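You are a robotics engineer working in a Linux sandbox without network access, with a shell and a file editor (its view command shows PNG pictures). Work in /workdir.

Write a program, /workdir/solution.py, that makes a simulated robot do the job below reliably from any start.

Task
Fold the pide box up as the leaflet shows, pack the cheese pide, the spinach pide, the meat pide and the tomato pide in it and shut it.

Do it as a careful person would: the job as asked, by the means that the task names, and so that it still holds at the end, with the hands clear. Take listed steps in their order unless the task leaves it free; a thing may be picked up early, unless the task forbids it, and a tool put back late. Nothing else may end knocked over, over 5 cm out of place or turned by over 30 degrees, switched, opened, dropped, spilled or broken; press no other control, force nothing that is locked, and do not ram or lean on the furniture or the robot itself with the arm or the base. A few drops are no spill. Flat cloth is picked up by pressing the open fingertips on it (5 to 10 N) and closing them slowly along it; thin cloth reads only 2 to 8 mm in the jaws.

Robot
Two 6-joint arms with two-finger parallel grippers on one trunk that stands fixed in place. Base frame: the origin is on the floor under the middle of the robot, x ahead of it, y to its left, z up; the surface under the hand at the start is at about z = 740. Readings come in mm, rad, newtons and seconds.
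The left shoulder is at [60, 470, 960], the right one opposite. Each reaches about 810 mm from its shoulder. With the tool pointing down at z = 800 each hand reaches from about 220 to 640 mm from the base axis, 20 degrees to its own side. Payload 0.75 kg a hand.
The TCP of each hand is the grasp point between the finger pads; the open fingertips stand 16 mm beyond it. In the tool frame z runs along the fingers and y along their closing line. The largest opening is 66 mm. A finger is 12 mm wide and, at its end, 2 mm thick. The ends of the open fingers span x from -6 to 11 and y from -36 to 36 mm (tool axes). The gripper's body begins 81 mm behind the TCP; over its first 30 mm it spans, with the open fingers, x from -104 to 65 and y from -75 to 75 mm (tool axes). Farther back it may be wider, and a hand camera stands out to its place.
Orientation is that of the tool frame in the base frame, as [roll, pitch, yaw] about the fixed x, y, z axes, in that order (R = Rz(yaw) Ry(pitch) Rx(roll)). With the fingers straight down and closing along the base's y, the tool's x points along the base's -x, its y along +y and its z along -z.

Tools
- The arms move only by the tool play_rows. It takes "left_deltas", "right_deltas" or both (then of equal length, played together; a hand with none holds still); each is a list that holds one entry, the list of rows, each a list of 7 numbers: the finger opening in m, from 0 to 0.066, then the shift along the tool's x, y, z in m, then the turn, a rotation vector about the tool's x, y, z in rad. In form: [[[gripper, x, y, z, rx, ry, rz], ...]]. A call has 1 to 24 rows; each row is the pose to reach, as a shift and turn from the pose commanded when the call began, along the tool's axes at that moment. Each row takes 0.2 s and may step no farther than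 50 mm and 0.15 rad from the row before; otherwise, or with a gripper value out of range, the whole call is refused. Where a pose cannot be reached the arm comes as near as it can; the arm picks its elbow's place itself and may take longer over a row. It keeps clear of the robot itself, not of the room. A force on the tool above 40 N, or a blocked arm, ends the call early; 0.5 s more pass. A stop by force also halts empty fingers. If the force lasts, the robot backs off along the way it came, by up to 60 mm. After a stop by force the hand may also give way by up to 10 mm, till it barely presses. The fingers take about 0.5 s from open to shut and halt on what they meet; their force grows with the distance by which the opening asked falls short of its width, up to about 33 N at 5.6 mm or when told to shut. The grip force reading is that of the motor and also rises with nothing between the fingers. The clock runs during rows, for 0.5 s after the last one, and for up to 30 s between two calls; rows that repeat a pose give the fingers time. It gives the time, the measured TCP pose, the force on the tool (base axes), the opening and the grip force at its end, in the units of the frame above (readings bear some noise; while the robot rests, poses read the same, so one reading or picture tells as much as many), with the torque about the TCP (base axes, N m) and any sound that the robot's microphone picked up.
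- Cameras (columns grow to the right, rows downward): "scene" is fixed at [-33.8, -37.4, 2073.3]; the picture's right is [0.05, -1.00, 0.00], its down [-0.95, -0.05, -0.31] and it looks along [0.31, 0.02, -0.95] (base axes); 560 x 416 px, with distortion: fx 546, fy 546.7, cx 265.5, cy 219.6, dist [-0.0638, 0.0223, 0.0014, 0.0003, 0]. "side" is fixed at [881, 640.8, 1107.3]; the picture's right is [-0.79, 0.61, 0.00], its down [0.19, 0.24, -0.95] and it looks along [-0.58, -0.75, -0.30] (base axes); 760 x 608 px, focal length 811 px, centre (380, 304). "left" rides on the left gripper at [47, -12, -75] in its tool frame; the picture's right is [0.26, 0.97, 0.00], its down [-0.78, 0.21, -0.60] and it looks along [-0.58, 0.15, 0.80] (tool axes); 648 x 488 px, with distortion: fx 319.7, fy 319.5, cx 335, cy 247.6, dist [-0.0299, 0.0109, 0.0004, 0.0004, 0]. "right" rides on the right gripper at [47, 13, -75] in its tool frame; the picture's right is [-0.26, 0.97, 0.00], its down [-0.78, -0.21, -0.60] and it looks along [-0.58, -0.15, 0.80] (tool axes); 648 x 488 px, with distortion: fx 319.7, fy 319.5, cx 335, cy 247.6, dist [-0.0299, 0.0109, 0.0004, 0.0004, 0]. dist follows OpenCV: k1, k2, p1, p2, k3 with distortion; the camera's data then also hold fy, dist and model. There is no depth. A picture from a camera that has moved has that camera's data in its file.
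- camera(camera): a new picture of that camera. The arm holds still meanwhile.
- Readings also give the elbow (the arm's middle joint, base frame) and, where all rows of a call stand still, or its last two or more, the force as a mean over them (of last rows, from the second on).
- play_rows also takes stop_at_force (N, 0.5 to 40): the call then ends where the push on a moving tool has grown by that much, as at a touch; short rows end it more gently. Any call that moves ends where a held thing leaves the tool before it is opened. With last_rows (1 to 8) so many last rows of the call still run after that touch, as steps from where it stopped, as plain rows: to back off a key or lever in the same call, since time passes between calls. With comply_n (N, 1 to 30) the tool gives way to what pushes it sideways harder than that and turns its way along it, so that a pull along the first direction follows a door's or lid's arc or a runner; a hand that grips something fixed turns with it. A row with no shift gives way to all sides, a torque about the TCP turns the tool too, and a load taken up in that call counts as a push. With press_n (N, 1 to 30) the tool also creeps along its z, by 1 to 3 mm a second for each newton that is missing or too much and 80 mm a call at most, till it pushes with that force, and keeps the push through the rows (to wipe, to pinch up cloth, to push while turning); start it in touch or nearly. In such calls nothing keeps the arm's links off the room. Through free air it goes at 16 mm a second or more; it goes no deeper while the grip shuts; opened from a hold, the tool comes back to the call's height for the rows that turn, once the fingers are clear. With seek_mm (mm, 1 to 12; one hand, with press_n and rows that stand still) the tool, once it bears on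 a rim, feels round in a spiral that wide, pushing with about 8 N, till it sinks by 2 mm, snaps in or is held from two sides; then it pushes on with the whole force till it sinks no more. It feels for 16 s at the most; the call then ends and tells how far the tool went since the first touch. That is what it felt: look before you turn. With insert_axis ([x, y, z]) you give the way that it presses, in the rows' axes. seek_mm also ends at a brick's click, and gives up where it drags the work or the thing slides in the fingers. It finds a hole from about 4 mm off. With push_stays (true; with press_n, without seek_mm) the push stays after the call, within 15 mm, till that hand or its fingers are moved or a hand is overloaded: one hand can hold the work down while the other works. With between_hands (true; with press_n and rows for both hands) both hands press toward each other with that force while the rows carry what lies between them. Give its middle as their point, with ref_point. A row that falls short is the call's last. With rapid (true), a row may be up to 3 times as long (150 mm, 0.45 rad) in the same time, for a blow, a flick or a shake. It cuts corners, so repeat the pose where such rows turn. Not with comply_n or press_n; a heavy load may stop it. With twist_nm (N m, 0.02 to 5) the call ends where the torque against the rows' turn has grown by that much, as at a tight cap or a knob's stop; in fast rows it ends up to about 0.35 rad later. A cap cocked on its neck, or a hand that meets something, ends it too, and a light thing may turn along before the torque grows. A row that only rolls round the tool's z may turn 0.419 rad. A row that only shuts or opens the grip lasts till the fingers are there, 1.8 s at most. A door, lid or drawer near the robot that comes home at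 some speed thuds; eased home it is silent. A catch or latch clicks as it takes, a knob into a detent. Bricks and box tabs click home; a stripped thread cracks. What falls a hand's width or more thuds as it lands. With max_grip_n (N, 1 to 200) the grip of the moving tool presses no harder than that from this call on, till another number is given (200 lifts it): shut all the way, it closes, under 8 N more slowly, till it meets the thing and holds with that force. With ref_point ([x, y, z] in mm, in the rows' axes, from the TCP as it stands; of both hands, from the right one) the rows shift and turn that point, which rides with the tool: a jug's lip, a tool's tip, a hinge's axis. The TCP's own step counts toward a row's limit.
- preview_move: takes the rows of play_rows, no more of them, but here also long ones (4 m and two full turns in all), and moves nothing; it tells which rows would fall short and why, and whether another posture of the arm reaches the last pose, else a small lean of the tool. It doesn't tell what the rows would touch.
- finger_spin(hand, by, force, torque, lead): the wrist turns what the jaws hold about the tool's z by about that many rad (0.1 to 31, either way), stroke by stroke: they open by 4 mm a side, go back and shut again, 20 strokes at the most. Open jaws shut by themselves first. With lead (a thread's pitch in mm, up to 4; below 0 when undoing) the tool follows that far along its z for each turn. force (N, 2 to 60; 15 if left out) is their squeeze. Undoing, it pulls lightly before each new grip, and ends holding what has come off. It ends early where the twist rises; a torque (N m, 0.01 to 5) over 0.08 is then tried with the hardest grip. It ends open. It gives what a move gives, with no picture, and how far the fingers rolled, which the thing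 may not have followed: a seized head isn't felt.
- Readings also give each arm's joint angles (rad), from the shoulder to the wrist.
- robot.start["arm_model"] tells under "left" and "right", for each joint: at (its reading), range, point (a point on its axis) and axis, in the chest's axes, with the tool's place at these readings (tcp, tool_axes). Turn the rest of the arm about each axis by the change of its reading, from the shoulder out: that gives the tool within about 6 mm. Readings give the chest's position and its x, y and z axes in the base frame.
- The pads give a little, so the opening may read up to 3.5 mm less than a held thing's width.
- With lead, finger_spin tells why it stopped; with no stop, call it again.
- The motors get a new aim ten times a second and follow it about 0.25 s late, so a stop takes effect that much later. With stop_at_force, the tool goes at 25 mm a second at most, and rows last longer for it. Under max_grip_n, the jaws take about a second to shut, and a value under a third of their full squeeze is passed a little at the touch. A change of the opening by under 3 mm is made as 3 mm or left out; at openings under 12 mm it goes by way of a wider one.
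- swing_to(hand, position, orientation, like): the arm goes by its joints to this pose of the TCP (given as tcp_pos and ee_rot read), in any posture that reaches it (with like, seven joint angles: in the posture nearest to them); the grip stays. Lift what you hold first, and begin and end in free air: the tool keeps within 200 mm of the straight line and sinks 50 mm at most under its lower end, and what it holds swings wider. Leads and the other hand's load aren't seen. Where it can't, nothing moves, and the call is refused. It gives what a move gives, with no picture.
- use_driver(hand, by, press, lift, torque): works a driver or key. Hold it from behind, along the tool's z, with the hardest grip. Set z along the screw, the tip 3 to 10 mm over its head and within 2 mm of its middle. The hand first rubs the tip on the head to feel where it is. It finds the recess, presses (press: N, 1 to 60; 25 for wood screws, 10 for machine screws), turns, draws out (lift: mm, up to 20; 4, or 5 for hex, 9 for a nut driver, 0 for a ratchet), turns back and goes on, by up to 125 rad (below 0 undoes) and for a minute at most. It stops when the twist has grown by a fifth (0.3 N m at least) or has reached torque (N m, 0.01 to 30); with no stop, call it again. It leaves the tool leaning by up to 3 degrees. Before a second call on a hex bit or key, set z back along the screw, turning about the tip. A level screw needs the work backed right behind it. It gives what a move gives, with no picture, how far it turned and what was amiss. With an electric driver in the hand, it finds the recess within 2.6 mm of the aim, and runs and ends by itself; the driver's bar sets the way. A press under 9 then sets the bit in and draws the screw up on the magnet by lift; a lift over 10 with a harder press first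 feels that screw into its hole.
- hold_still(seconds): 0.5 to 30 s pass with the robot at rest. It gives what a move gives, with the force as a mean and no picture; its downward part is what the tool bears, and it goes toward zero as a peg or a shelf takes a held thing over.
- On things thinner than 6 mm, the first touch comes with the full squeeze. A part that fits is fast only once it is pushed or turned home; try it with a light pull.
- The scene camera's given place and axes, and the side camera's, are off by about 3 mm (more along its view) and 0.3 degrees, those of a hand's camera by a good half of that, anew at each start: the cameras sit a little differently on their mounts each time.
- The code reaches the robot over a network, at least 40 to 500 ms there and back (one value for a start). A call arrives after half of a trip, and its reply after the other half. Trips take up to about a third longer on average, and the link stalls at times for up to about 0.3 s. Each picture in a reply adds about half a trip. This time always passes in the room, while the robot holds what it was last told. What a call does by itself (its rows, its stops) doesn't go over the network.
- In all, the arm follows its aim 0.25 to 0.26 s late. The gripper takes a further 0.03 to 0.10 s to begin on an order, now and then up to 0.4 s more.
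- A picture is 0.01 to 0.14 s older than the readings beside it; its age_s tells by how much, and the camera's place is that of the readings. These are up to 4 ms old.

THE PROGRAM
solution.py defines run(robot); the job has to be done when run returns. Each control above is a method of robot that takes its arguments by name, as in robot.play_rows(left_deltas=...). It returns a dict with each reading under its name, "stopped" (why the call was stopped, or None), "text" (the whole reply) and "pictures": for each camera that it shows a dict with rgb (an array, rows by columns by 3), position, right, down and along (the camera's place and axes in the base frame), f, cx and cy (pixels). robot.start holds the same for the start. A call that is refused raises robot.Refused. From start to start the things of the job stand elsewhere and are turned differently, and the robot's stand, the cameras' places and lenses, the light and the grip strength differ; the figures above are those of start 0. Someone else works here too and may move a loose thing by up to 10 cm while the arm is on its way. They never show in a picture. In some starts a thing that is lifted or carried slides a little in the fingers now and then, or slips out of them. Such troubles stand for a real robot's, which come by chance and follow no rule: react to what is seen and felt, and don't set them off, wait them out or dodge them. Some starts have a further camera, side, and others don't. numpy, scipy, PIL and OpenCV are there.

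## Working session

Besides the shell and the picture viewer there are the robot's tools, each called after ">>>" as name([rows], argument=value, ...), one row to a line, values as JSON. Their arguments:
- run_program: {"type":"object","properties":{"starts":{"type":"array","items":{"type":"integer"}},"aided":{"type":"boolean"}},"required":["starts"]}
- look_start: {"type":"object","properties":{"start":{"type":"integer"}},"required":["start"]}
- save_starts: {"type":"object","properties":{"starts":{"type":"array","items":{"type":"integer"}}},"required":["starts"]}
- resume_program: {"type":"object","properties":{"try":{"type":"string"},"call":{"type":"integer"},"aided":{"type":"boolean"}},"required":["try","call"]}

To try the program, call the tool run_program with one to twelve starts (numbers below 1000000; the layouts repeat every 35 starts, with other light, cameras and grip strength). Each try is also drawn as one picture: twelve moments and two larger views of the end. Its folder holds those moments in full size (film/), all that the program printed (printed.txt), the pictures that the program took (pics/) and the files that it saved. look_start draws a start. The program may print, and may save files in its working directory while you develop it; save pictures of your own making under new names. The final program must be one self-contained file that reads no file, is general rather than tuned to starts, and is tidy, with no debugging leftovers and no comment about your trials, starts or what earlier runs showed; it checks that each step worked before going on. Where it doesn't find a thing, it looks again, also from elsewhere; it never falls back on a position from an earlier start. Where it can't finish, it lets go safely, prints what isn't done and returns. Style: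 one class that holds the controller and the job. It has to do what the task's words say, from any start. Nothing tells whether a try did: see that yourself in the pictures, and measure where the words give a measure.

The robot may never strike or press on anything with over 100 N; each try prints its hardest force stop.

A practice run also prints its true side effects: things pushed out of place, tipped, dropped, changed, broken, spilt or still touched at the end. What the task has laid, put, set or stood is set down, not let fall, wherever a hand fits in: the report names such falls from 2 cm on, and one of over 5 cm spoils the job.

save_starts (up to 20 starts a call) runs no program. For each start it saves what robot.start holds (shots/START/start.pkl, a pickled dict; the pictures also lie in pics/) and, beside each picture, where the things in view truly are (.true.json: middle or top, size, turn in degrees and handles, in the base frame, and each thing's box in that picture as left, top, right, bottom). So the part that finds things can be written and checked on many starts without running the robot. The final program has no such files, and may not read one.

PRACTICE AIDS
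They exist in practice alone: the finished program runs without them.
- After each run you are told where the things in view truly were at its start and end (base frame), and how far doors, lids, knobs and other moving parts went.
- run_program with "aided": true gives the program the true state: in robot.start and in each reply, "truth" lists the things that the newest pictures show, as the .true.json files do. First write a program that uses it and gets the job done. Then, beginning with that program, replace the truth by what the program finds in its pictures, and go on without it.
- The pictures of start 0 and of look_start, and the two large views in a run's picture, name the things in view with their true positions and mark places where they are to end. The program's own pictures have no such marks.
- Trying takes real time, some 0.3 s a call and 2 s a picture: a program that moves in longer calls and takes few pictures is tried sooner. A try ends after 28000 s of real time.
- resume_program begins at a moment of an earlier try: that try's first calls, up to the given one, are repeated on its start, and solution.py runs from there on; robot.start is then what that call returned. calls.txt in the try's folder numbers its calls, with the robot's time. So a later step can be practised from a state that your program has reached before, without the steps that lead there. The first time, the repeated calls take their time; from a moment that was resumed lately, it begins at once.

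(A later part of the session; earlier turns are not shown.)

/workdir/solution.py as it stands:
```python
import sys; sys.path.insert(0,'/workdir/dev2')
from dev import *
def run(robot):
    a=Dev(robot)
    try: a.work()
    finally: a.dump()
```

```bash
cd /workdir/dev2 && ls -la && cat o.sh && ./o.sh 39 'click|pulling|pressing' | head -40
```

```text
total 716
drwxr-xr-x 3 agent agent  4096 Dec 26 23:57 .
drwxr-xr-x 8 agent agent  4096 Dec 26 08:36 ..
drwxr-xr-x 2 agent agent  4096 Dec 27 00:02 __pycache__
-rw-r--r-- 1 agent agent 11741 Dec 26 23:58 arms.py
-rw-r--r-- 1 agent agent 11013 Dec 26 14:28 arms_v2.py
-rw-r--r-- 1 agent agent 11367 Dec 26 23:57 arms_v6.py
-rw-r--r-- 1 agent agent  1514 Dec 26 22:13 build.py
-rw-r--r-- 1 agent agent   865 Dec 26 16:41 crop.py
-rw-r--r-- 1 agent agent  7230 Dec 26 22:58 dev.py
-rw-r--r-- 1 agent agent  3297 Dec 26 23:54 dry.py
-rw-r--r-- 1 agent agent  4786 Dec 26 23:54 errs.pkl
-rw-r--r-- 1 agent agent 19123 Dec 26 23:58 eyes.py
-rw-r--r-- 1 agent agent 17110 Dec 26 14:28 eyes_v2.py
-rw-r--r-- 1 agent agent 18203 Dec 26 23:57 eyes_v6.py
-rw-r--r-- 1 agent agent 88010 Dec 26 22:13 final.py
-rw-r--r-- 1 agent agent 15412 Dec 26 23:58 geo.py
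-rw-r--r-- 1 agent agent 13097 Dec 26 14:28 geo_v2.py
-rw-r--r-- 1 agent agent 13996 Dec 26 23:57 geo_v6.py
-rw-r--r-- 1 agent agent 47613 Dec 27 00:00 job.py
-rw-r--r-- 1 agent agent 32649 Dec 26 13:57 job_v1.py
-rw-r--r-- 1 agent agent 32500 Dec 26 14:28 job_v2.py
-rw-r--r-- 1 agent agent 43538 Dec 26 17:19 job_v3.py
-rw-r--r-- 1 agent agent 46012 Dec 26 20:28 job_v4.py
-rw-r--r-- 1 agent agent 46729 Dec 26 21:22 job_v5.py
-rw-r--r-- 1 agent agent 47127 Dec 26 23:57 job_v6.py
-rw-r--r-- 1 agent agent   998 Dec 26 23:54 margins.py
-rw-r--r-- 1 agent agent   709 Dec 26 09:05 mont.py
-rwxr-xr-x 1 agent agent   347 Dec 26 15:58 o.sh
-rwxr-xr-x 1 agent agent   626 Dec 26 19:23 p.sh
-rw-r--r-- 1 agent agent  1228 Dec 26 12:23 probe.py
-rwxr-xr-x 1 agent agent   285 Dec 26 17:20 res.sh
-rw-r--r-- 1 agent agent   802 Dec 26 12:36 t1.py
-rw-r--r-- 1 agent agent   631 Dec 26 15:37 t10.py
-rw-r--r-- 1 agent agent  1020 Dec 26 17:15 t11.py
-rw-r--r-- 1 agent agent   749 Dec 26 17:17 t12.py
-rw-r--r-- 1 agent agent  1315 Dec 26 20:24 t13.py
-rw-r--r-- 1 agent agent  1883 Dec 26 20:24 t14.py
-rw-r--r-- 1 agent agent   543 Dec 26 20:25 t15.py
-rw-r--r-- 1 agent agent  1778 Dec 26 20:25 t16.py
-rw-r--r-- 1 agent agent  1342 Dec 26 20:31 t17.py
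-rw-r--r-- 1 agent agent  2276 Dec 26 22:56 t18.py
-rw-r--r-- 1 agent agent  1245 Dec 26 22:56 t19.py
-rw-r--r-- 1 agent agent   710 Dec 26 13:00 t2.py
-rw-r--r-- 1 agent agent   886 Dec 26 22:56 t20.py
-rw-r--r-- 1 agent agent  1129 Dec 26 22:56 t21.py
-rw-r--r-- 1 agent agent   393 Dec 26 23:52 t22.py
-rw-r--r-- 1 agent agent   982 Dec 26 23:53 t23.py
-rw-r--r-- 1 agent agent   600 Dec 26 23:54 t24.py
-rw-r--r-- 1 agent agent   728 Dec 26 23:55 t25.py
-rw-r--r-- 1 agent agent   545 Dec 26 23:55 t26.py
-rw-r--r-- 1 agent agent   440 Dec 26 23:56 t27.py
-rw-r--r-- 1 agent agent   743 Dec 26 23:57 t28.py
-rw-r--r-- 1 agent agent   928 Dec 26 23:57 t29.py
-rw-r--r-- 1 agent agent  1420 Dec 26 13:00 t3.py
-rw-r--r-- 1 agent agent  1084 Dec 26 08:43 t4.py
-rw-r--r-- 1 agent agent   601 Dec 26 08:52 t5.py
-rw-r--r-- 1 agent agent   536 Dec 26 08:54 t6.py
-rw-r--r-- 1 agent agent   839 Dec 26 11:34 t7.py
-rw-r--r-- 1 agent agent   373 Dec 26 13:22 t8.py
-rw-r--r-- 1 agent agent   729 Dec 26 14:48 t9.py
-rw-r--r-- 1 agent agent   138 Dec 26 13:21 whole.py
#!/bin/bash
# o.sh START [pattern] [width]: the last run's log
d=$(ls -d /workdir/runs/*_start$1 | tail -1); echo $d; grep -E "${2:-.}" $d/out.txt | sed "s/  */ /g; s/\[ /[/g; s/'//g; s/; the commanded pose is now the measured one//; s/np.int64//g" | sed -E 's/FW(89|90) WT[0-9]+ IW[0-9]+ //g; s/ (ns|fs|nfe|ffe)(89|90|91)//g' | cut -c1-${3:-190}
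/workdir/runs/084_start39
[155 288s] !! None [heard: click, click]
[155 288s] pulling right tip [43.7 -78.3 24.6] err [-0.4 -4.3 -5.3] rot [-0.2 0.3 -0. ] F [2.1 -0.6 -3.7] gap 10.4
[155 288s] pressing left tip [-78.1 -98.3 55.1] err [1.8 -1.2 1.2] rot [-0. -0.7 0.1] F [2.6 -7.4 27.8] gap 0.0
```

```bash
cd /workdir/dev2 && cat build.py && wc -l *.py && cat job.py
```

```text
"""Concatenates the parts into /workdir/solution.py."""
import re
HEAD='''"""Folds the pide box, packs the four pides in it and shuts it.

A hinged model of the blank is fitted to the pictures, together with the errors of the arms' readings and of the
cameras' mounts. Every fold is a path worked out on that model and is checked by eye, grip or sound before the next.
Lengths are in mm and forces in N; joint angles are in rad, all other angles in degrees.
"""
'''
def clean(name):
    return ''.join(l for l in open(name) if '#dev' not in l)
def body(name):
    return re.split(r'^class \w+:\n', clean(name), flags=re.M)[1].rstrip('\n')+'\n'
text=(HEAD+clean('geo.py').rstrip('\n')+'\n\n\nclass PidePacker:\n    """The controller and the job."""\n\n'+body('job.py')
      +'\n    # Driving the arms. A waypoint is a TCP position, tool axes, an opening and the load that the tool is to exert.\n\n'+body('arms.py')
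      +'\n    # Estimating from pictures\n\n'+body('eyes.py')
      +'\n\ndef run(robot):\n    PidePacker(robot).work()\n')
open('/workdir/solution.py','w').write(text); open('/workdir/dev2/final.py','w').write(text)
compile(text,'solution.py','exec')
names=re.findall(r'^    def (\w+)',text,re.M)
print(len(text.splitlines()),'lines; longest',max(map(len,text.splitlines())),'; duplicates',{n for n in names if names.count(n)>1})
for n in names+re.findall(r'^def (\w+)',text,re.M)+re.findall(r'\b([A-Z][A-Z_]+)\b(?=[^\n]* = )',text):
    if len(re.findall(r'\b'+n+r'\b',text))<2: print('unused',n)
   210 arms.py
   199 arms_v2.py
   207 arms_v6.py
    23 build.py
    12 crop.py
    88 dev.py
    58 dry.py
   302 eyes.py
   273 eyes_v2.py
   288 eyes_v6.py
  1678 final.py
   361 geo.py
   317 geo_v2.py
   334 geo_v6.py
   901 job.py
   613 job_v1.py
   607 job_v2.py
   830 job_v3.py
   874 job_v4.py
   888 job_v5.py
   895 job_v6.py
    14 margins.py
    11 mont.py
    13 probe.py
    16 t1.py
    17 t10.py
    19 t11.py
    11 t12.py
    20 t13.py
    30 t14.py
    10 t15.py
    29 t16.py
    17 t17.py
    33 t18.py
    19 t19.py
    12 t2.py
    13 t20.py
    19 t21.py
     7 t22.py
    11 t23.py
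    11 t24.py
    13 t25.py
    10 t26.py
     7 t27.py
    15 t28.py
    16 t29.py
    17 t3.py
    17 t4.py
    12 t5.py
    10 t6.py
    14 t7.py
     4 t8.py
    14 t9.py
     6 whole.py
 10445 total
from geo import *


class Job:
    def __init__(self, robot):
        self.robot, self.reply = robot, robot.start
        self.holding, self.way_back, self.creasing = None, None, ()
        self.start_arms()
        self.start_estimate()

    def plan(self):
        sides = (FAR, NEAR)
        return [('find the blank', self.find_blank), ('calibrate the hands', self.calibrate),
                *((f'fold the {named(side, "side")} and its front ear', self.fold_side, side) for side in sides),
                ('fold and lock the front wall', self.close_front),
                *((f'fold the {named(side, "back ear")}', self.fold_back_ear, side) for side in sides),
                ('raise the lid', self.raise_lid),
                *((f'fold the {named(side, "wing")}', self.fold_wing, side) for side in sides),
                ('fold the flap', self.fold_flap),
                *((f'pack the {kind} pide', self.pack, kind) for kind in FILLINGS),
                ('shut the lid', self.shut_lid)]

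    def work(self):
        plan = self.plan()
        while plan and self.insist(*plan[0]):
            plan.pop(0)
        print('Not done: ' + '; '.join(name for name, *_ in plan) if plan else 'The box is folded, packed and shut.')

    def insist(self, name, step, *arguments):
        """Does a step. After a setback it lets go, takes stock and tries again."""
        self.creasing = ()
        for _ in range(ATTEMPTS):
            try:
                step(*arguments)
                self.mark(name)  #dev
                return True
            except (RuntimeError, self.robot.Refused) as trouble:
                print(f'Could not {name}: {trouble}')
                self.note('SETBACK', name, trouble)  #dev
                self.stand_clear()
                self.review()
                self.mark(f'setback {self.n}')  #dev
        return False

    def require(self, condition, trouble):
        if not condition:
            raise RuntimeError(trouble)

    def stand_clear(self):
        """Puts back what is being carried, lets go of the box and takes both hands away."""
        def backing(hand, back, rise, opening):
            position, tool = self.pose(hand)
            position = position - back * tool[:, 2]
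            position[2] += np.clip(TABLE + 240 - position[2], 0, rise)
            return self.line(hand, [(position, tool, max(self.opening(hand), opening), NO_LOAD)], 20)
        if self.way_back:
            with suppress(RuntimeError, self.robot.Refused):
                self.set_down(*self.way_back)
        self.holding = self.way_back = None
        for stage in ((0, 0, 0), (0, 2, 28), (15, 5, 42), (25, 10, 56), (0, 130, 66)):
            with suppress(RuntimeError, self.robot.Refused):
                self.play({hand: backing(hand, *stage) for hand in HANDS}, rest=1, max_grip_n=200)
        with suppress(RuntimeError, self.robot.Refused):
            self.park(*HANDS)

    def park(self, *hands):
        self.play({hand: self.arc(hand, PARKED[hand]) for hand in hands}, free=True)

    # Looking

    def picture(self, camera):
        reply = self.robot.camera(camera=camera)
        self.log_picture(camera, reply)  #dev
        return self.prepare(camera, reply['pictures'][camera])

    def viewpoints(self):
        """Pictures of the table: the scene's, then those of each hand from several places above it."""
        yield self.picture('scene')
        for hand in HANDS:
            for aside in (300, 90):
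                self.fly(hand, (vec(330, -SIGN[hand] * aside, TABLE + 270), DOWN, 66))
                yield self.picture(hand)
            self.park(hand)

    def absorb(self, picture, reach=0, span=10):
        """Takes a picture into the estimate if the blank shows in it within reach of where it is expected."""
        start = self.sweep(picture, reach, reach / 5) if reach else self.state
        state, doubt, found, missed = self.fit(picture, start, span)
        good = found >= 15 and missed < 0.2 * found
        self.log_fit(picture, state, doubt, found, missed, good)  #dev
        if good:
            self.state, self.doubt = state, doubt
        return good

    def look(self, camera, reach=0, span=10):
        return self.absorb(self.picture(camera), reach, span)

    def loosen(self, shift, spin):
        """Allows for the blank having slid by about so many mm and degrees."""
        self.doubt[BOX, BOX] += np.diag(vec(shift, shift, spin) ** 2)

    def judge(self, picture, guesses, span):
        """Adopts the guess at some fold angles that a picture bears out best; the first has the benefit of the doubt."""
        before, verdicts = (self.state, self.doubt), []
        for guess in guesses:
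            self.state, self.doubt = before[0].copy(), before[1].copy()
            for crease, angle in guess.items():
                self.expect(crease, angle, 8)
            _, _, found, missed = self.fit(picture, self.state, span)
            verdicts.append((found - 2 * missed + 20 * (not verdicts), self.state, self.doubt))
        self.note('  judge', [v[0] for v in verdicts])  #dev
        _, self.state, self.doubt = max(verdicts, key=lambda verdict: verdict[0])
        self.absorb(picture, span=span)

    def stands(self, angles):
        return all(abs(self.folds()[crease] - angle) < 24 for crease, angle in angles.items())

    def confirm(self, camera, angles, span=15):
        """Looks whether creases have come to these angles or stand as they did before."""
        self.judge(self.picture(camera), (angles, {crease: self.folds()[crease] for crease in angles}), span)
        self.require(self.stands(angles), 'the fold has not held')

    def was_moved(self):
        """Whether the box is no longer where it was; if so, the estimate follows it."""
        picture, state, doubt = self.picture('scene'), self.state.copy(), self.doubt.copy()
        place = self.sweep(picture, 115, 24)[BOX]
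        self.note('  swept', place - state[BOX])  #dev
        if apart(place, state[BOX]) > 9:
            self.forget(BOX, (20, 20, 6), place)
            if self.absorb(picture, span=7) and apart(self.state[BOX], state[BOX]) > 7:
                return True
            self.state, self.doubt = state, doubt
        return False

    def check_place(self):
        self.require(not self.was_moved(), 'the box has been moved')

    def review(self):
        """Finds the box again, and the angles of the creases that were being worked."""
        self.was_moved()
        self.loosen(3, 1.5)
        picture = self.picture('scene')
        for crease in self.creasing:
            self.judge(picture, [{crease: angle} for angle in (self.folds()[crease], 0, 30, 60, 88)], 7)

    def find_blank(self):
        self.forget(BOX, (100, 100, 30), WORK_MIDDLE)
        self.require(any(self.absorb(picture, 170, 7) for picture in self.viewpoints()), 'it is not in sight')

    def calibrate(self):
        """Shows the blank to both hand cameras from several sides, to find where the hands truly are."""
        pictures, centre = {hand: [] for hand in HANDS}, self.state[BOX][1]
        for x, aside, height, tilt, lean, roll in SURVEY:
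            poses = {hand: (vec(x, k * max(k * centre + 120 + k * 60, 50) + k * aside, TABLE + height),
                            tilted(-k * tilt, lean, k * roll), 66) for hand, k in zip(HANDS, (1, -1))}
            self.play({hand: self.arc(hand, poses[hand]) for hand in HANDS}, free=True)
            for hand in HANDS:
                pictures[hand].append(self.picture(hand))
        self.check_place()
        for hand in HANDS:
            self.sight_fingers(hand, pictures[hand] + [self.robot.start['pictures'][hand]])
        doubt = self.doubt.copy()
        for reach in (90, 0):
            self.doubt = doubt.copy()
            used = [[self.absorb(picture, reach, 15) for picture in pair] for pair in zip(*pictures.values())]
        self.require(np.sum(used, 0).min() >= 2, 'the blank does not show well enough')

    # Moving and holding the box

    def bring(self, goal, slack):
        if apart(goal, self.state[BOX]) > slack:
            if self.folds()['inner wall'] < 75:
                self.shove(goal)
            else:
                self.drag(goal)
                self.let_go('right')
            self.require(apart(goal, self.state[BOX]) < 20, 'the box has not slid to its place')

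    def shove(self, goal):
        """Slides the blank to a place and turn under a fingertip of each hand."""
        spots, fingers = {'left': vec(20, 215, CARD), 'right': vec(20, -110, CARD)}, {'left': 1, 'right': -1}
        if self.folds()['front wall'] > 20:
            spots['right'][1] = -25
        origin, axes = self.box_frame()
        for point in spots.values():
            point += axes[0] * max(0, 280 - origin[0] - axes[0] @ point)
            point[0] = min(point[0], 85)

        def pressing(hand, height=0, push=(0, 0, 0)):
            tool = self.box_frame()[1].T @ tilted(-20 * fingers[hand])
            return self.waypoint(spots[hand] + height * UP, tool, 66, fingers[hand], push)
        self.play({hand: self.arc(hand, pressing(hand, 70)) for hand in HANDS}, free=True)
        self.check_place()
        for hand in HANDS:
            self.look(hand)
        self.play({hand: self.line(hand, [pressing(hand, 8)], 20) for hand in HANDS}, free=True)
        self.play({hand: self.line(hand, [pressing(hand, 0, -8 * UP)], 4) for hand in HANDS})
        for _ in range(4):
            start, miss = self.state[BOX].copy(), goal - self.state[BOX]
            if apart(goal, start) < 4:
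                break
            spots = {hand: self.fingertip(hand, fingers[hand]) for hand in HANDS}
            shift = vec(*miss[:2], 0) @ about('z', start[2])
            waypoints = {hand: [] for hand in HANDS}
            for t in steps(0, 1, 8 / np.linalg.norm(miss * (1, 1, 3))):
                self.state[BOX] = start + t * miss
                for hand in HANDS:
                    drag = unit((shift + np.radians(miss[2]) * np.cross(UP, spots[hand])) * (1, 1, 0))
                    waypoints[hand].append(pressing(hand, 0, 4 * drag - 8 * UP))
            self.play({hand: self.line(hand, waypoints[hand]) for hand in HANDS})
            self.loosen(12, 4)
            self.look('scene', 30, 5)
            for hand in HANDS:
                self.look(hand)
        self.play({hand: self.withdrawal(hand, 70) for hand in HANDS}, free=True)
        self.loosen(2, 1)

    def hold(self, hand, x, y, tool, force=14):
        """Presses the blank to the table with the closed fingertips."""
        tip = vec(x, y, CARD + 1)
        self.fly(hand, self.waypoint(tip + 75 * UP, tool, 0))
        self.check_place()
        self.move(hand, [self.waypoint(tip + 10 * UP, tool, 0)], 20, free=True)
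        self.move(hand, [self.waypoint(tip, tool, 0, push=-force * UP)], 4)
        self.status(hand, 0, 'holds')  #dev
        self.require(self.fingertip(hand)[2] < 15, 'the hand has not come down on the base')

    def drag(self, goal):
        """Takes the tray by its front wall and slides it to a place and turn. The right hand keeps its hold."""
        def astride(height, opening, push=(0, 0, 0)):
            return self.waypoint((20, -83, height), DOWN, opening, push=push)
        self.fly('right', astride(110, 66))
        self.check_place()
        self.look('right')
        self.move('right', [astride(66, 34), astride(29, 34)], 20, free=True)
        self.move('right', [astride(29, 0)], rest=1)
        self.status('right', 0, 'has front wall')  #dev
        self.require(5 < self.opening('right') < 14, 'the front wall is not in the jaws')
        start, miss, waypoints = self.state[BOX].copy(), goal - self.state[BOX], []
        for t in steps(0, 1, 12 / max(12, np.linalg.norm(miss * (1, 1, 4)))):
            self.state[BOX] = start + t * miss
            waypoints.append(astride(29, 0))
        self.move('right', waypoints + [astride(29, 0, -5 * UP)])
        self.loosen(4, 2)
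        self.holding = 'wall'

    def hold_base(self):
        """Has the right hand press the tray down while the left works on the lid."""
        if self.holding == 'wall':
            self.let_go('right')
        if self.holding != 'base':
            self.bring(REAR_WORK_PLACE, 20)
            self.hold('right', 0, 0, tilted(18), 20)
            self.holding = 'base'

    def let_go(self, hand):
        self.move(hand, [(*self.pose(hand), opening, NO_LOAD) for opening in (0, 0, 24, 24)])
        self.lift(hand, 70, 66)
        self.holding = None
        self.look(hand)

    def check_pinch(self, hand, panel):
        self.status(hand, 0, 'pinches ' + panel)  #dev
        self.require(0.8 < self.opening(hand) < 10, f'the {panel} is not in the jaws')
< truncated lines 343-712 >
...ds(angle), 0, extent('lid')[0] + reach, -CARD / 2)
            tool = tilted(np.interp(angle, (88, 112, 150), (-60, -48, -30)))
            moment = np.interp(angle, (slope, slope + 50, ajar, 168, 176), (0, 200, 200, 500, 1100))
            push = placed('lid', folds(angle))[1][:, 2] * moment / reach - vec(0, np.interp(angle, (90, 110), (0, 2)), 0)
            return self.waypoint(tip - back * tool[:, 2], tool, np.interp(angle, (150, 158, 162), (66, 59, 62)), -1, push)

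        def guiding(y, z, tilt, push=0, x=0):
            return self.waypoint((x, y, z), tilted(tilt), 0, push=(0, push, 0))

        def tucking(flap):
            _, y, z = spot('flap', folds(ajar, flap), 0, extent('flap')[2], -CARD / 2)
            return guiding(y - 2, max(z - 14, 56), np.interp(flap, (55, 105), (12, 27)), np.interp(flap, (50, 70), (0, 4)))

        def entered():
            return self.fingertip('left', -1)[2] < 58.5
        self.fly('right', guiding(-110, 100, 55))
        self.check_place()
        self.move('right', [guiding(-82, 64, 55)], 20, free=True)
        self.move('right', [self.waypoint((0, -82, 52), tilted(55), 0, push=-14 * UP)], 4)
        self.status('right', 0, 'on wall')  #dev
        position, *others = behind(slope - 8, 45)
        self.fly('left', (position + 70 * UP, *others))
        self.move('left', [behind(slope - 8, 45), behind(slope - 8)], 25, free=True)
        for first, last in ((slope - 8, 142), (142, ajar)):
            self.move('left', [behind(angle) for angle in steps(first, last, 4)], 15, rest=1)
            self.status('left', -1, 'lid down'); self.peek()  #dev
            self.require(self.pose('left')[0][2] - self.goal('left')[0][2] < 6.5, 'a wing has caught on a wall')
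        for crease, angle in SPRUNG_OPEN.items():
            self.expect(crease, angle, 8)
        self.mark('lid down')  #dev
        self.move('right', [guiding(*place) for place in ((-82, 54, 55), (-95, 57, 55), (-125, 60, 50), (-120, 75, 12))], 20, free=True)
        self.move('right', [tucking(flap) for flap in steps(40, 105, 6)], 8, rest=1)
        self.status('right', 0, 'flap pushed'); self.peek()  #dev
        # The guiding fingers slide along the flap's edge, so that it does not stick on them.
        for first, last, x in ((ajar, 168, (0, 28)), (168, 172, (28, -12)), (172, 176, (-12, 28))):
            angles = np.linspace(first, last, 14)
            guide = [guiding(-72, np.interp(angle, (ajar, 165), (56, 49)), np.interp(angle, (ajar, 168), (27, 35)), 3, along)
                     for angle, along in zip(angles, np.linspace(*x, 14))]
            with suppress(RuntimeError):
                self.play({'left': self.line('left', [behind(angle) for angle in angles]), 'right': self.line('right', guide)}, rest=1)
            self.status('right', 0, 'flap in'); self.status('left', -1, 'flap in'); self.peek()  #dev
            if entered():
                break
        self.move('left', [(*self.pose('left'), self.asked['left'], behind(165)[3])])
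        self.move('right', [guiding(*place, 0, x[1]) for place in ((-82, 57, 38), (-95, 61, 38), (-125, 64, 38), (-125, 100, 25))], 8)
        self.status('left', -1, 'guide out'); self.peek()  #dev
        self.require(entered(), 'the flap has not gone in')

    def press_shut(self):
        """Presses the lid down till it is flush with the front wall, on which the other finger comes to bear."""
        def spanning(height, force=0):
            return self.waypoint((0, -81, height), tilted(8), 20, -1, -force * UP)
        self.move('right', [spanning(100)], 20, free=True)
        self.move('right', [spanning(78), spanning(56, 4), spanning(52, 19)], 5)
        self.lift('left', 60, 66)
        self.wait(8)
        self.status('right', -1, 'pressed'); self.peek()  #dev
        self.require(self.fingertip('right', -1)[2] < 58, 'it does not go down')
        self.lift('right', 70, 66)

    # The pides. Their places are x, y and the turn of their length away from y.

    def clear_view(self):
        """Parks the hands, and brings the tray back if it has been moved far."""
        self.park(*HANDS)
        self.was_moved()
        if apart(REAR_WORK_PLACE, self.state[BOX]) > 35:
            self.bring(REAR_WORK_PLACE, 0)
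            self.park(*HANDS)

    def in_tray(self, place):
        """A pide's place in the box's frame."""
        origin, axes = self.box_frame()
        return vec(*((vec(*place[:2], TABLE) - origin) @ axes)[:2], (place[2] - self.state[BOX][2] + 90) % 180 - 90)

    def lies_in_tray(self, place):
        return (np.abs(self.in_tray(place) - (0, 4, 0)) < (92, 23, 20)).all()

    def floor_at(self, picture, place):
        """The height of what a pide lies on: the tray, the bare table or the board."""
        if (np.abs(self.in_tray(place)[:2]) < (112, 87)).all():
            return TABLE + CARD
        flanks = np.array([(x, y, 0) for x in (-29, 29) for y in range(-30, 31, 5)]) @ about('z', place[2]).T
        bare = sample(self.cardness(picture), project(picture, self.view(picture), vec(*place[:2], BOARD) + flanks)) < -0.5
        self.note('   bare', bare.mean())  #dev
        return TABLE if bare.mean() > 0.75 else BOARD

    def find_pide(self, kind, packed):
        """A pide's place and the height of what it lies on. The meat pide is the duller of the two red ones."""
        for picture in self.viewpoints():
            places = []
            for _ in range(2 if kind == 'meat' else 1):
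                places.append(self.spot_pide(picture, kind, *WITHIN_REACH, BOARD, packed + places))
                if places[-1] is None:
                    break
            else:
                place = min(places, key=lambda place: self.redness(picture, place))
                floor = self.floor_at(picture, place)
                return self.match_filling(picture, kind, place, (20, 20), 1, floor, [place[2]], packed)[1], floor
        raise RuntimeError('it is not in sight')

    def grip_for(self, place, floor, hands=HANDS):
        """The squarest grip on a pide that one of these hands can reach."""
        axes, cramped = about('z', place[2]), np.interp(self.in_tray(place)[0], (185, 215), (-10, 0))

        def grip(hand, effort):
            tilt, skew, incline = (np.interp(effort, (0, 1, 2.4), angles)
                                   for angles in ((20, 35, 36), (0, 0, 34), (cramped, cramped, 22)))
            k = SIGN[hand]
            return Grip(hand, about('z', -k * skew) @ about('y', -incline) @ tilted(k * tilt, 0, 90 * k),
                        vec(0, k * tilt / 12, 1.5 + 5 * cos_sin(tilt)[1] + GRIPPED / 2 * abs(cos_sin(incline)[1])), tilt, skew)

        def elbow(grip):
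            position = vec(*place[:2], floor) + axes @ (grip.tip - grip.tool @ TIP)
            return inverse(grip.hand, position, axes @ grip.tool)[2] - max(0, self.error(grip.hand)[2])
        grips = [max((grip(hand, effort) for hand in hands), key=elbow) for effort in np.linspace(0, 2.4, 49)]
        best = next((grip for grip in grips if elbow(grip) > np.interp(grip.tilt, (29, 35), (0.9, 0.72))), max(grips, key=elbow))
        self.note('   grip', best.hand, best.tilt, best.skew, elbow(best) * 100)  #dev
        return best

    def sight_closely(self, hand, kind, place, floor):
        """A pide's place, bettered by a hand's camera, whose flat view tells less along its length than across it."""
        seen = self.spot_pide(self.picture(hand), kind, place, (28, 28), floor, glare=True)
        self.require(seen is not None and np.linalg.norm((seen - place)[:2]) < 22, 'it is not where it was seen')
        along = about('z', seen[2])[:2, 1]
        return seen + vec(*(0.75 * along * ((place - seen)[:2] @ along)), 0)

    def grasp(self, kind, place, floor):
        """Takes a pide gently across its middle. Gives the grip and the waypoints over its place."""
        grip = self.grip_for(place, floor)
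        hand, sunk = grip.hand, -1.5

        def over(height, opening, back=0, aside=0, turned=0):
            axes, height = about('z', place[2] + turned), height - sunk + abs(grip.tool[2, 1]) * max(0, opening - GRIPPED) / 2
            return (vec(*place[:2], floor + height) + axes @ (grip.tip - grip.tool @ (TIP + vec(-aside, 0, back))),
                    axes @ grip.tool, opening, NO_LOAD)
        self.fly(hand, over(30, 66, 110, 20))
        for back, aside in ((70, 18), (25, 6), (8, 0)):
            place = self.sight_closely(hand, kind, place, floor)
            if aside:
                grip = self.grip_for(place, floor, [hand])
            self.move(hand, [over(0, 66, back, aside)], 15 + back / 3, free=True)
        for _ in range(3):
            self.move(hand, [over(0, 55)], 5)
            high = self.pose(hand)[0][2] - over(sunk, 55)[0][2]
            self.note('      high', high)  #dev
            if high < 1.2:
                break
            sunk += high
        self.status(hand, 0, 'at pide')  #dev
        self.move(hand, [over(0, 0)], rest=10, max_grip_n=5)
        self.status(hand, 0, 'has pide'); self.note(self.reply[hand + '_grasp_force'])  #dev
        self.require(self.opening(hand) > 15, 'it is not in the jaws')
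        self.way_back, sunk = (hand, over), 0
        return grip, over

    def swivel(self, kind, place, floor):
        """Slides a far pide round till it points at the shoulder, so that it can be gripped squarely."""
        grip, over = self.grasp(kind, place, floor)
        x, y = SHOULDER[grip.hand][:2] - place[:2]
        turned = 0.85 * np.degrees(np.arctan(-x / y)) - place[2] + SIGN[grip.hand] * grip.skew
        self.way_back = None

        def nearer(opening, back=0):
            position, *others = over(1, opening, back, 0, turned)
            return position - vec(8, 22 * SIGN[grip.hand], 0), *others
        self.move(grip.hand, [nearer(0)], spin=4)
        self.status(grip.hand, 0, 'swivelled'); self.note('   turned', turned)  #dev
        self.move(grip.hand, [nearer(55, back) for back in (0, 0, 0, 35)] + [nearer(66, 115)], 15, max_grip_n=200)
        self.park(grip.hand)

    def pick(self, kind, packed):
        place, floor = self.find_pide(kind, packed)
        if self.grip_for(place, floor).skew > 9:
            self.swivel(kind, place, floor)
            place = self.find_pide(kind, packed)[0]
        grip, over = self.grasp(kind, place, floor)
        self.carry(grip.hand, self.line(grip.hand, [over(15, 0), over(66, 0)], 12))
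        self.status(grip.hand, 0, 'lifted'); self.peek(grip.hand); self.note(self.seen.get(kind + ' pide'))  #dev
        return grip

    def carry(self, hand, path):
        if not self.play({hand: path}, free=True, carrying=True) or self.opening(hand) < 15:
            self.way_back = None
            raise RuntimeError('it has slipped out of the jaws')

    def set_down(self, hand, over):
        """Lowers the pide in a hand onto a place, given as the waypoints over it, and lets go."""
        self.carry(hand, self.line(hand, [over(66, 0), over(27, 0)], 12))
        self.move(hand, [over(1, 0)], 5)
        self.status(hand, 0, 'set down'); self.pides()  #dev
        opening, self.way_back = self.opening(hand) + 9, None
        self.move(hand, [over(1, opening, back) for back in (0, 0, 0, 35)] + [over(1, 66, 115)], 15, max_grip_n=200)

    def put(self, grip, x):
        """Carries the pide in a hand round the lid and sets it down in the tray."""
        hand, dip = grip.hand, grip.tilt - 20
        tool, clear = about('x', -SIGN[hand] * dip) @ grip.tool, 66 + 62 * cos_sin(dip)[1]

        def over(height, opening, back=0):
            return self.waypoint(vec(x, 4, CARD + height) + grip.tip - back * tool[:, 2], tool, opening)

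        def passing(x, y, lean=0):
            return self.waypoint(vec(x, y, CARD + 72) + grip.tip, about('y', lean) @ grip.tool, 0)
        start, inward = self.fingertip(hand), np.degrees(np.arcsin(min(0, grip.tool[0, 2])))
        if start[0] > 112 or start[1] > 45:
            self.carry(hand, self.arc(hand, passing(175, start[1])))
            self.carry(hand, self.line(hand, [passing(160, min(start[1], 45), inward)], 25))
        self.carry(hand, self.line(hand, [over(clear, 0)], 25))
        if self.was_moved():
            self.carry(hand, self.line(hand, [over(clear + 15, 0)], 25))
            self.look(hand)
        self.set_down(hand, over)

    def nudge(self, place, x):
        """Slides a pide along the tray's floor toward a side wall with two fingertips."""
        start, way = self.in_tray(place), np.sign(x)
        lead = way * (26 if way > 0 else 24)

        def beside(x, height, opening=50):
            return self.waypoint((x - lead, start[1], height), DOWN, opening)
        clear = start[0] - way * (7 + 28 * abs(cos_sin(start[2])[1]))
        self.fly('right', beside(clear, 90))
        self.check_place()
        self.move('right', [beside(clear, CARD + 5)], 15, free=True)
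        self.move('right', [beside(x, CARD + 5)], 6)
        self.status('right', 0, 'nudged')  #dev
        self.move('right', [beside(x - way * 5, CARD + 6), beside(x - way * 5, 110, 66)], 20, free=True)
        self.loosen(3, 1)

    def survey_tray(self):
        """The places of the pides that lie properly in the tray."""
        self.fly('right', self.waypoint((-70, 0, 150), DOWN, 66))
        if self.was_moved():
            self.require(apart(REAR_WORK_PLACE, self.state[BOX]) < 35, 'the box has been moved')
        picture, seen, contents = self.picture('right'), [], {}
        self.require(self.absorb(picture), 'the tray does not show')
        for kind in FILLINGS:
            place = self.spot_pide(picture, kind, self.state[BOX], (100, 50), TABLE + CARD, seen)
            if place is not None:
                seen.append(place)
                if self.lies_in_tray(place):
                    contents['meat' if kind == 'tomato' and 'meat' not in contents else kind] = place
        return contents

    def tidy_tray(self):
        """Makes room for the next pide, and gives the places of those that are in."""
        contents = self.survey_tray()

        def astray(kind):
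            slot = SLOTS[kind][1]
            return kind in contents and len(contents) < len(FILLINGS) and (slot - self.in_tray(contents[kind])[0]) * np.sign(slot) > 9
        for kind in list(contents)[-2:]:
            for _ in range(3):
                if astray(kind):
                    self.nudge(contents[kind], SLOTS[kind][1])
                    contents = self.survey_tray()
            self.require(not astray(kind), f'the {kind} pide has not slid to its place')
        return contents

    def pack(self, kind):
        self.clear_view()
        packed = self.tidy_tray()
        if kind not in packed:
            self.park('right')
            self.put(self.pick(kind, list(packed.values())), SLOTS[kind][0])
            self.park('left')
            self.require(kind in self.tidy_tray(), 'it does not lie in the tray')
```

```bash
cd /workdir/dev2 && python build.py && grep -nE "self\.(note|mark|status|peek|pides|log_)|truth|#dev|open\(" ../solution.py; python - <<'E'
import ast,builtins,sys
src=open('/workdir/solution.py').read()
t=ast.parse(src)
defined=set(dir(builtins))
for n in ast.walk(t):
    if isinstance(n,(ast.FunctionDef,ast.ClassDef)): defined.add(n.name)
    if isinstance(n,ast.arg): defined.add(n.arg)
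    if isinstance(n,ast.Name) and isinstance(n.ctx,ast.Store): defined.add(n.id)
    if isinstance(n,(ast.Import,ast.ImportFrom)):
        for a in n.names: defined.add((a.asname or a.name).split('.')[0])
    if isinstance(n,ast.ExceptHandler) and n.name: defined.add(n.name)
print('undefined',{n.id for n in ast.walk(t) if isinstance(n,ast.Name) and n.id not in defined})
attrs={n.attr for n in ast.walk(t) if isinstance(n,ast.Attribute) and isinstance(n.value,ast.Name) and n.value.id=='self' and isinstance(n.ctx,ast.Load)}
st={n.attr for n in ast.walk(t) if isinstance(n,ast.Attribute) and isinstance(n.ctx,ast.Store)}|{n.name for n in ast.walk(t) if isinstance(n,ast.FunctionDef)}
print('missing attrs',attrs-st)
E
sed -n 255,470p job.py
```

```text
1732 lines; longest 136 ; duplicates set()
unused __init__
unused run
undefined set()
missing attrs set()

    def let_go(self, hand):
        self.move(hand, [(*self.pose(hand), opening, NO_LOAD) for opening in (0, 0, 24, 24)])
        self.lift(hand, 70, 66)
        self.holding = None
        self.look(hand)

    def check_pinch(self, hand, panel):
        self.status(hand, 0, 'pinches ' + panel)  #dev
        self.require(0.8 < self.opening(hand) < 10, f'the {panel} is not in the jaws')

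    # Getting hold of a panel that lies flat

    def prise(self, hand, panel, x, lean, peak):
        """Makes the edge of a flat panel stand off the table."""
        _, way, edge = extent(panel)
        for low, shift in NIPS:
            if self.folds()[panel] < 11:
                self.nip(hand, panel, x, lean, peak, low, shift)
            self.move(hand, [self.waypoint((x, edge + 10 * way, 45), tilted(-35 * way, lean), 66, way)], free=True)
            self.expect(panel, sprung(peak) / 2, 12)
            if any(self.look(hand, span=span) for span in (32, 22)) and self.folds()[panel] >= 11:
                return
        raise RuntimeError(f'the {panel} stays flat')

    def nip(self, hand, panel, x, lean, peak, low, shift):
        """Nips a panel between its edge and the card behind its crease, and bends it up."""
        crease, way, edge = extent(panel)
        heel, rest = vec(x, crease - way * min(63 - abs(edge - crease), 5), CARD), sprung(peak)

        def spanning(angle, spare, height=0):
            chord = spot(panel, {panel: angle}, x, edge, low - CARD / 2) - heel
            tool = tilted(way * np.degrees(np.arctan2(chord[2], way * chord[1])), lean)
            span = min(66, np.linalg.norm(chord) + max(spare, 0))
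            tip = heel + vec(0, way * shift, 5 * abs(cos_sin(lean)[1]) + height)
            position, tool, _, load = self.waypoint(tip, tool, span, -way, -20 * UP * (height == 0))
            return position, tool, span + min(spare, 0), load
        self.fly(hand, spanning(0, 30, 70))
        self.look(hand)
        self.move(hand, [spanning(0, 3, 25)], 20, free=True)
        self.look(hand)
        self.settle(hand, spanning(0, 3, 7))
        self.move(hand, [spanning(0, 3, 0.5), spanning(0, 3)], 4)
        self.status(hand, -way, 'heel')  #dev
        self.move(hand, [spanning(0, 0), spanning(0, -7)], rest=2, max_grip_n=14)
        self.status(hand, -way, 'nipped')  #dev
        self.move(hand, [spanning(angle, -7) for angle in steps(0, peak, 4)])
        self.status(hand, -way, 'peak'); self.peek(hand)  #dev
        self.move(hand, [spanning(angle, -7) for angle in steps(peak, rest + 3, 5)] + [spanning(rest, spare) for spare in (-1, 4)],
                  max_grip_n=200)
        self.lift(hand, 35, 66)
        self.loosen(4, 2)

    def scoop(self, hand, panel, x, lean, depth, pinch=True):
        """Slips a finger under a raised edge, ever deeper as it lifts it, and closes the jaws on the panel."""
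        _, way, edge = extent(panel)
        tool, height = tilted(-35 * way, lean), spot(panel, self.folds(), x, edge, -CARD / 2)[2]

        def rim(angle):
            return spot(panel, bent(panel, angle), x, edge, -CARD / 2)

        def under(angle, opening, back=0):
            room = (rim(angle)[2] - 2.5 - 5 * abs(cos_sin(lean)[1])) / -tool[2, 2]
            return self.waypoint(rim(angle) + min(depth, room) * tool[:, 2] + vec(0, way * back, 0), tool, opening, way)

        def jaws(angle):
            cos, sin = cos_sin(angle + 35)
            return (depth * cos + 3) / sin + 7 if pinch else 50
        rest = min(range(60), key=lambda angle: abs(rim(angle)[2] - height))
        position, *others = under(rest, 45, 12)
        self.move(hand, [(position + 25 * UP, *others)], free=True)
        self.move(hand, [(position, *others)], 10, free=True)
        self.status(hand, way, 'before edge')  #dev
        self.move(hand, [under(rest, 42)] + [under(angle, jaws(angle)) for angle in steps(rest, 55, 7)], 8)
        if pinch:
            self.move(hand, [(*under(55, CARD)[:2], 0, NO_LOAD)], rest=1)
            self.check_pinch(hand, panel)

    # The folds

    def fold_side(self, side):
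        """Raises a side wall by its front ear, creases it past upright, and turns the ear in."""
        hand, wall, ear = 'right', named(side, 'side'), named(side, 'front ear')
        inward, upright = (20, 84) if side == NEAR else (8, 90)
        self.creasing, folded = (wall, ear), {wall: 87, ear: 84}
        if self.stands(folded):
            return
        self.require(self.folds()[wall] < 20, 'the wall is stuck half way')

        def held(raised, turned, swung=upright, opening=0, pull=0, back=0):
            folds = {wall: raised, ear: turned}
            axes, (cos, sin) = placed(ear, folds)[1], cos_sin(swung)
            tool = aligned(axes[:, 2], axes @ vec(side * sin, -cos, 0))
            grip = spot(ear, folds, side * (136 - 6 * cos_sin(inward)[1]), extent(ear)[2] + 8)
            push = pull * placed(wall, {wall: raised + 0.7 * turned})[1][:, 2]
            return self.waypoint(grip + (6 - back) * tool[:, 2], tool, opening, push=push)

        def creasing(first, last, size):
            return [held(angle, min(0, 2 * (137 - angle))) for angle in steps(first, last, size)]
        self.bring(WORK_PLACE[side], 0)
        self.hold('left', -52 * side, 28, tilted(-32))
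        self.mark('holding for ' + wall)  #dev
        self.prise(hand, ear, 131 * side, -side * inward, 46)
        self.scoop(hand, ear, 136 * side, -side * inward, 14)
        self.move(hand, [held(angle, 55, np.interp(angle, (0, 85), (-inward, upright)), pull=5) for angle in steps(0, 85, 5)],
                  max_grip_n=16)
        self.check_pinch(hand, ear)
        self.move(hand, [held(93 - angle / 7, angle) for angle in steps(55, 0, 7)] + creasing(93, 148, 5), max_grip_n=200)
        self.wait(10)
        self.move(hand, creasing(148, 90, 6) + [held(max(86, 90 - angle / 8), angle) for angle in steps(0, 158, 8)], spin=8.3)
        self.check_pinch(hand, ear)
        self.move(hand, [held(np.interp(angle, (88, 120), (91, 86)), angle) for angle in steps(158, 88, 8)]
                  + [held(91, 88, opening=16, back=back) for back in (0, 0, 60)], spin=8.3)
        self.loosen(3, 1.5)
        self.lift('left', 70, 66)
        self.confirm('right', folded)
        self.look('left', span=15)

    def close_front(self):
        self.creasing = ('front wall', 'inner wall')
        self.bring(WORK_PLACE[NEAR], 20)
        self.hold('left', -10, 70, tilted(-45), 22)
        self.mark('holding for front')  #dev
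        if self.folds()['front wall'] < 20:
            self.crease_front()
        self.roll_front()
        self.seat_tabs()

    def crease_front(self):
        """Creases the front wall and its inner wall."""
        hand, panel, x, depth = 'right', 'inner wall', 28, 14

        def held(wall, hem, strain=0, opening=0, back=0):
            tool = tilted(90 - wall - hem)
            return self.waypoint(spot(panel, hemmed(wall, hem), x, extent(panel)[2] + depth) - back * tool[:, 2], tool, opening,
                                 push=strain * (9 * tool[:, 1] + 5 * tool[:, 2]))
        self.prise(hand, panel, x, 0, 52)
        self.scoop(hand, panel, x, 0, depth)
        self.move(hand, [held(34 - 8 * t, 21 + 89 * t, min(1, 3 * t) * 0.7) for t in steps(0, 1, 0.09)])
        self.status(hand, 0, 'hemmed'); self.peek(hand)  #dev
        self.move(hand, [held(wall, 136 - wall) for wall in steps(26, 82, 7)], rest=3)
        self.check_pinch(hand, panel)
        self.move(hand, [held(wall, 54) for wall in steps(82, 38, 7)] + [held(38, 54, 0, 14, back) for back in (0, 0, depth + 25)])
        self.peek(hand)  #dev
        for crease, angle in hemmed(38, 56).items():
            self.expect(crease, angle)
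        self.mark('creased front')  #dev

    def roll_front(self):
        """Stands the front wall up with one finger and rolls its inner wall over the ears with the other."""
        hand, panel, x = 'right', 'inner wall', 36

        def raising(wall, back=0, height=0):
            folds, tool = {'front wall': wall}, tilted(np.interp(wall, (40, 80), (50, 66)))
            return self.waypoint(spot('front wall', folds, x, -122, -CARD / 2) - back * tool[:, 2] + height * UP, tool, 66, -1,
                                 placed('front wall', folds)[1][:, 2] * np.interp(wall, (30, 80), (0, 6)))

        def rolling(hem):
            folds = hemmed(89, hem)
            tip = spot(panel, folds, x, extent(panel)[2] + 7, -CARD / 2)
            span = tip[1:] - (-88.5, np.interp(hem, (55, 95, 125, 180), (38, 29, 19, 15)))
            tilt = min(np.degrees(np.arctan2(span[1], span[0])), 0.7 * (178 - hem))
            push = placed(panel, folds)[1][:, 2] * np.interp(hem, (50, 100, 130, 170), (0, 6, 5, 0))
            return self.waypoint(tip, tilted(tilt), span[0] / cos_sin(tilt)[0] - np.interp(hem, (90, 150), (0, 2)), 1,
                                 push + vec(0, np.interp(hem, (50, 100, 130, 170), (5, 5, 7, 3)), 0))
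        self.move(hand, [raising(14, 70, 35), raising(14, 70)], 25, free=True)
        self.move(hand, [raising(14)] + [raising(wall) for wall in steps(14, 88, 8)], 15)
        for first, last in ((40, 90), (90, 120), (120, 140), (140, 160), (160, 176)):
            self.move(hand, [rolling(hem) for hem in steps(first, last, 6)], 15, rest=1)
        self.status(hand, 1, 'rolled'); self.peek(hand)  #dev
        position, tool, _, load = rolling(180)
        self.move(hand, [(position, tool, 0, load)], rest=2)
        self.wait_until(lambda: self.opening(hand) < 11, 24)
        self.status(hand, 1, 'squeezed'); self.peek(hand)  #dev
        self.require(6 < self.opening(hand) < 14, 'the inner wall has not come down against the front wall')

    def seat_tabs(self):
        """Presses on the top of the pinched front wall till its tabs click into their slots."""
        tool, self.clicked = tilted(-70, -2), False
        self.move('right', [(*self.pose('right'), 0, NO_LOAD)], rest=1, max_grip_n=10)
        self.lift('left', 45)
        self.move('left', [self.waypoint((-80, y, z), tool, 0) for y, z in ((-20, 75), (-97, 63))], free=True)
        self.move('left', [self.waypoint((-80, -97, 54), tool, 0, push=-32 * UP)], 4)
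        self.move('right', [(*self.pose('right'), 0, np.r_[-22 * UP, 0, 0, 0])])
        self.wait_until(lambda: self.clicked, 60)
        self.status('right', 1, 'pulling'); self.status('left', 0, 'pressing'); self.peek('right')  #dev
        self.move('right', [(*self.pose('right'), opening, NO_LOAD) for opening in (0, 0, 24)], max_grip_n=200)
        self.lift('right', 70, 66)
        self.wait(6)
        self.lift('left', 70, 66)
        self.require(self.clicked, 'the tabs have not clicked')
        for crease in ('front wall', 'wall top', 'inner wall', 'near side', 'far side', 'near front ear', 'far front ear'):
            self.expect(crease, 89.5, 1)
        self.loosen(4, 2)
        for camera in HANDS:
            self.look(camera, span=15)
        self.move('left', [self.waypoint((-60, 30, 150), tilted(-45), 66)], free=True)
        self.fly('left', self.waypoint((0, 200, 150), tilted(-20), 66))

    def fold_back_ear(self, side):
        """Takes a back ear from above and turns it into the tray."""
        hand, ear = 'left', named(side, 'back ear')
        self.creasing, first = (ear,), np.clip(self.folds()[ear], 0, 56)

        def held(angle, opening=0, height=0):
            folds = {**self.folds(), ear: angle}
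            _, along, across = placed(ear, folds)[1].T
            tool = (about('y', -side * np.interp(angle, (10, 55), (20, 0)))
                    @ aligned(-across, UP - np.interp(angle, (112, 144), (0, 0.2)) * along))
            return self.waypoint(spot(ear, folds, 138 * side, 121) - height * tool[:, 2], tool, opening)
        if self.stands({ear: 95}):
            return
        if self.holding != 'wall':
            self.drag(REAR_WORK_PLACE)
        self.fly(hand, held(first, 66, 90))
        self.look(hand, 20, 15)
```

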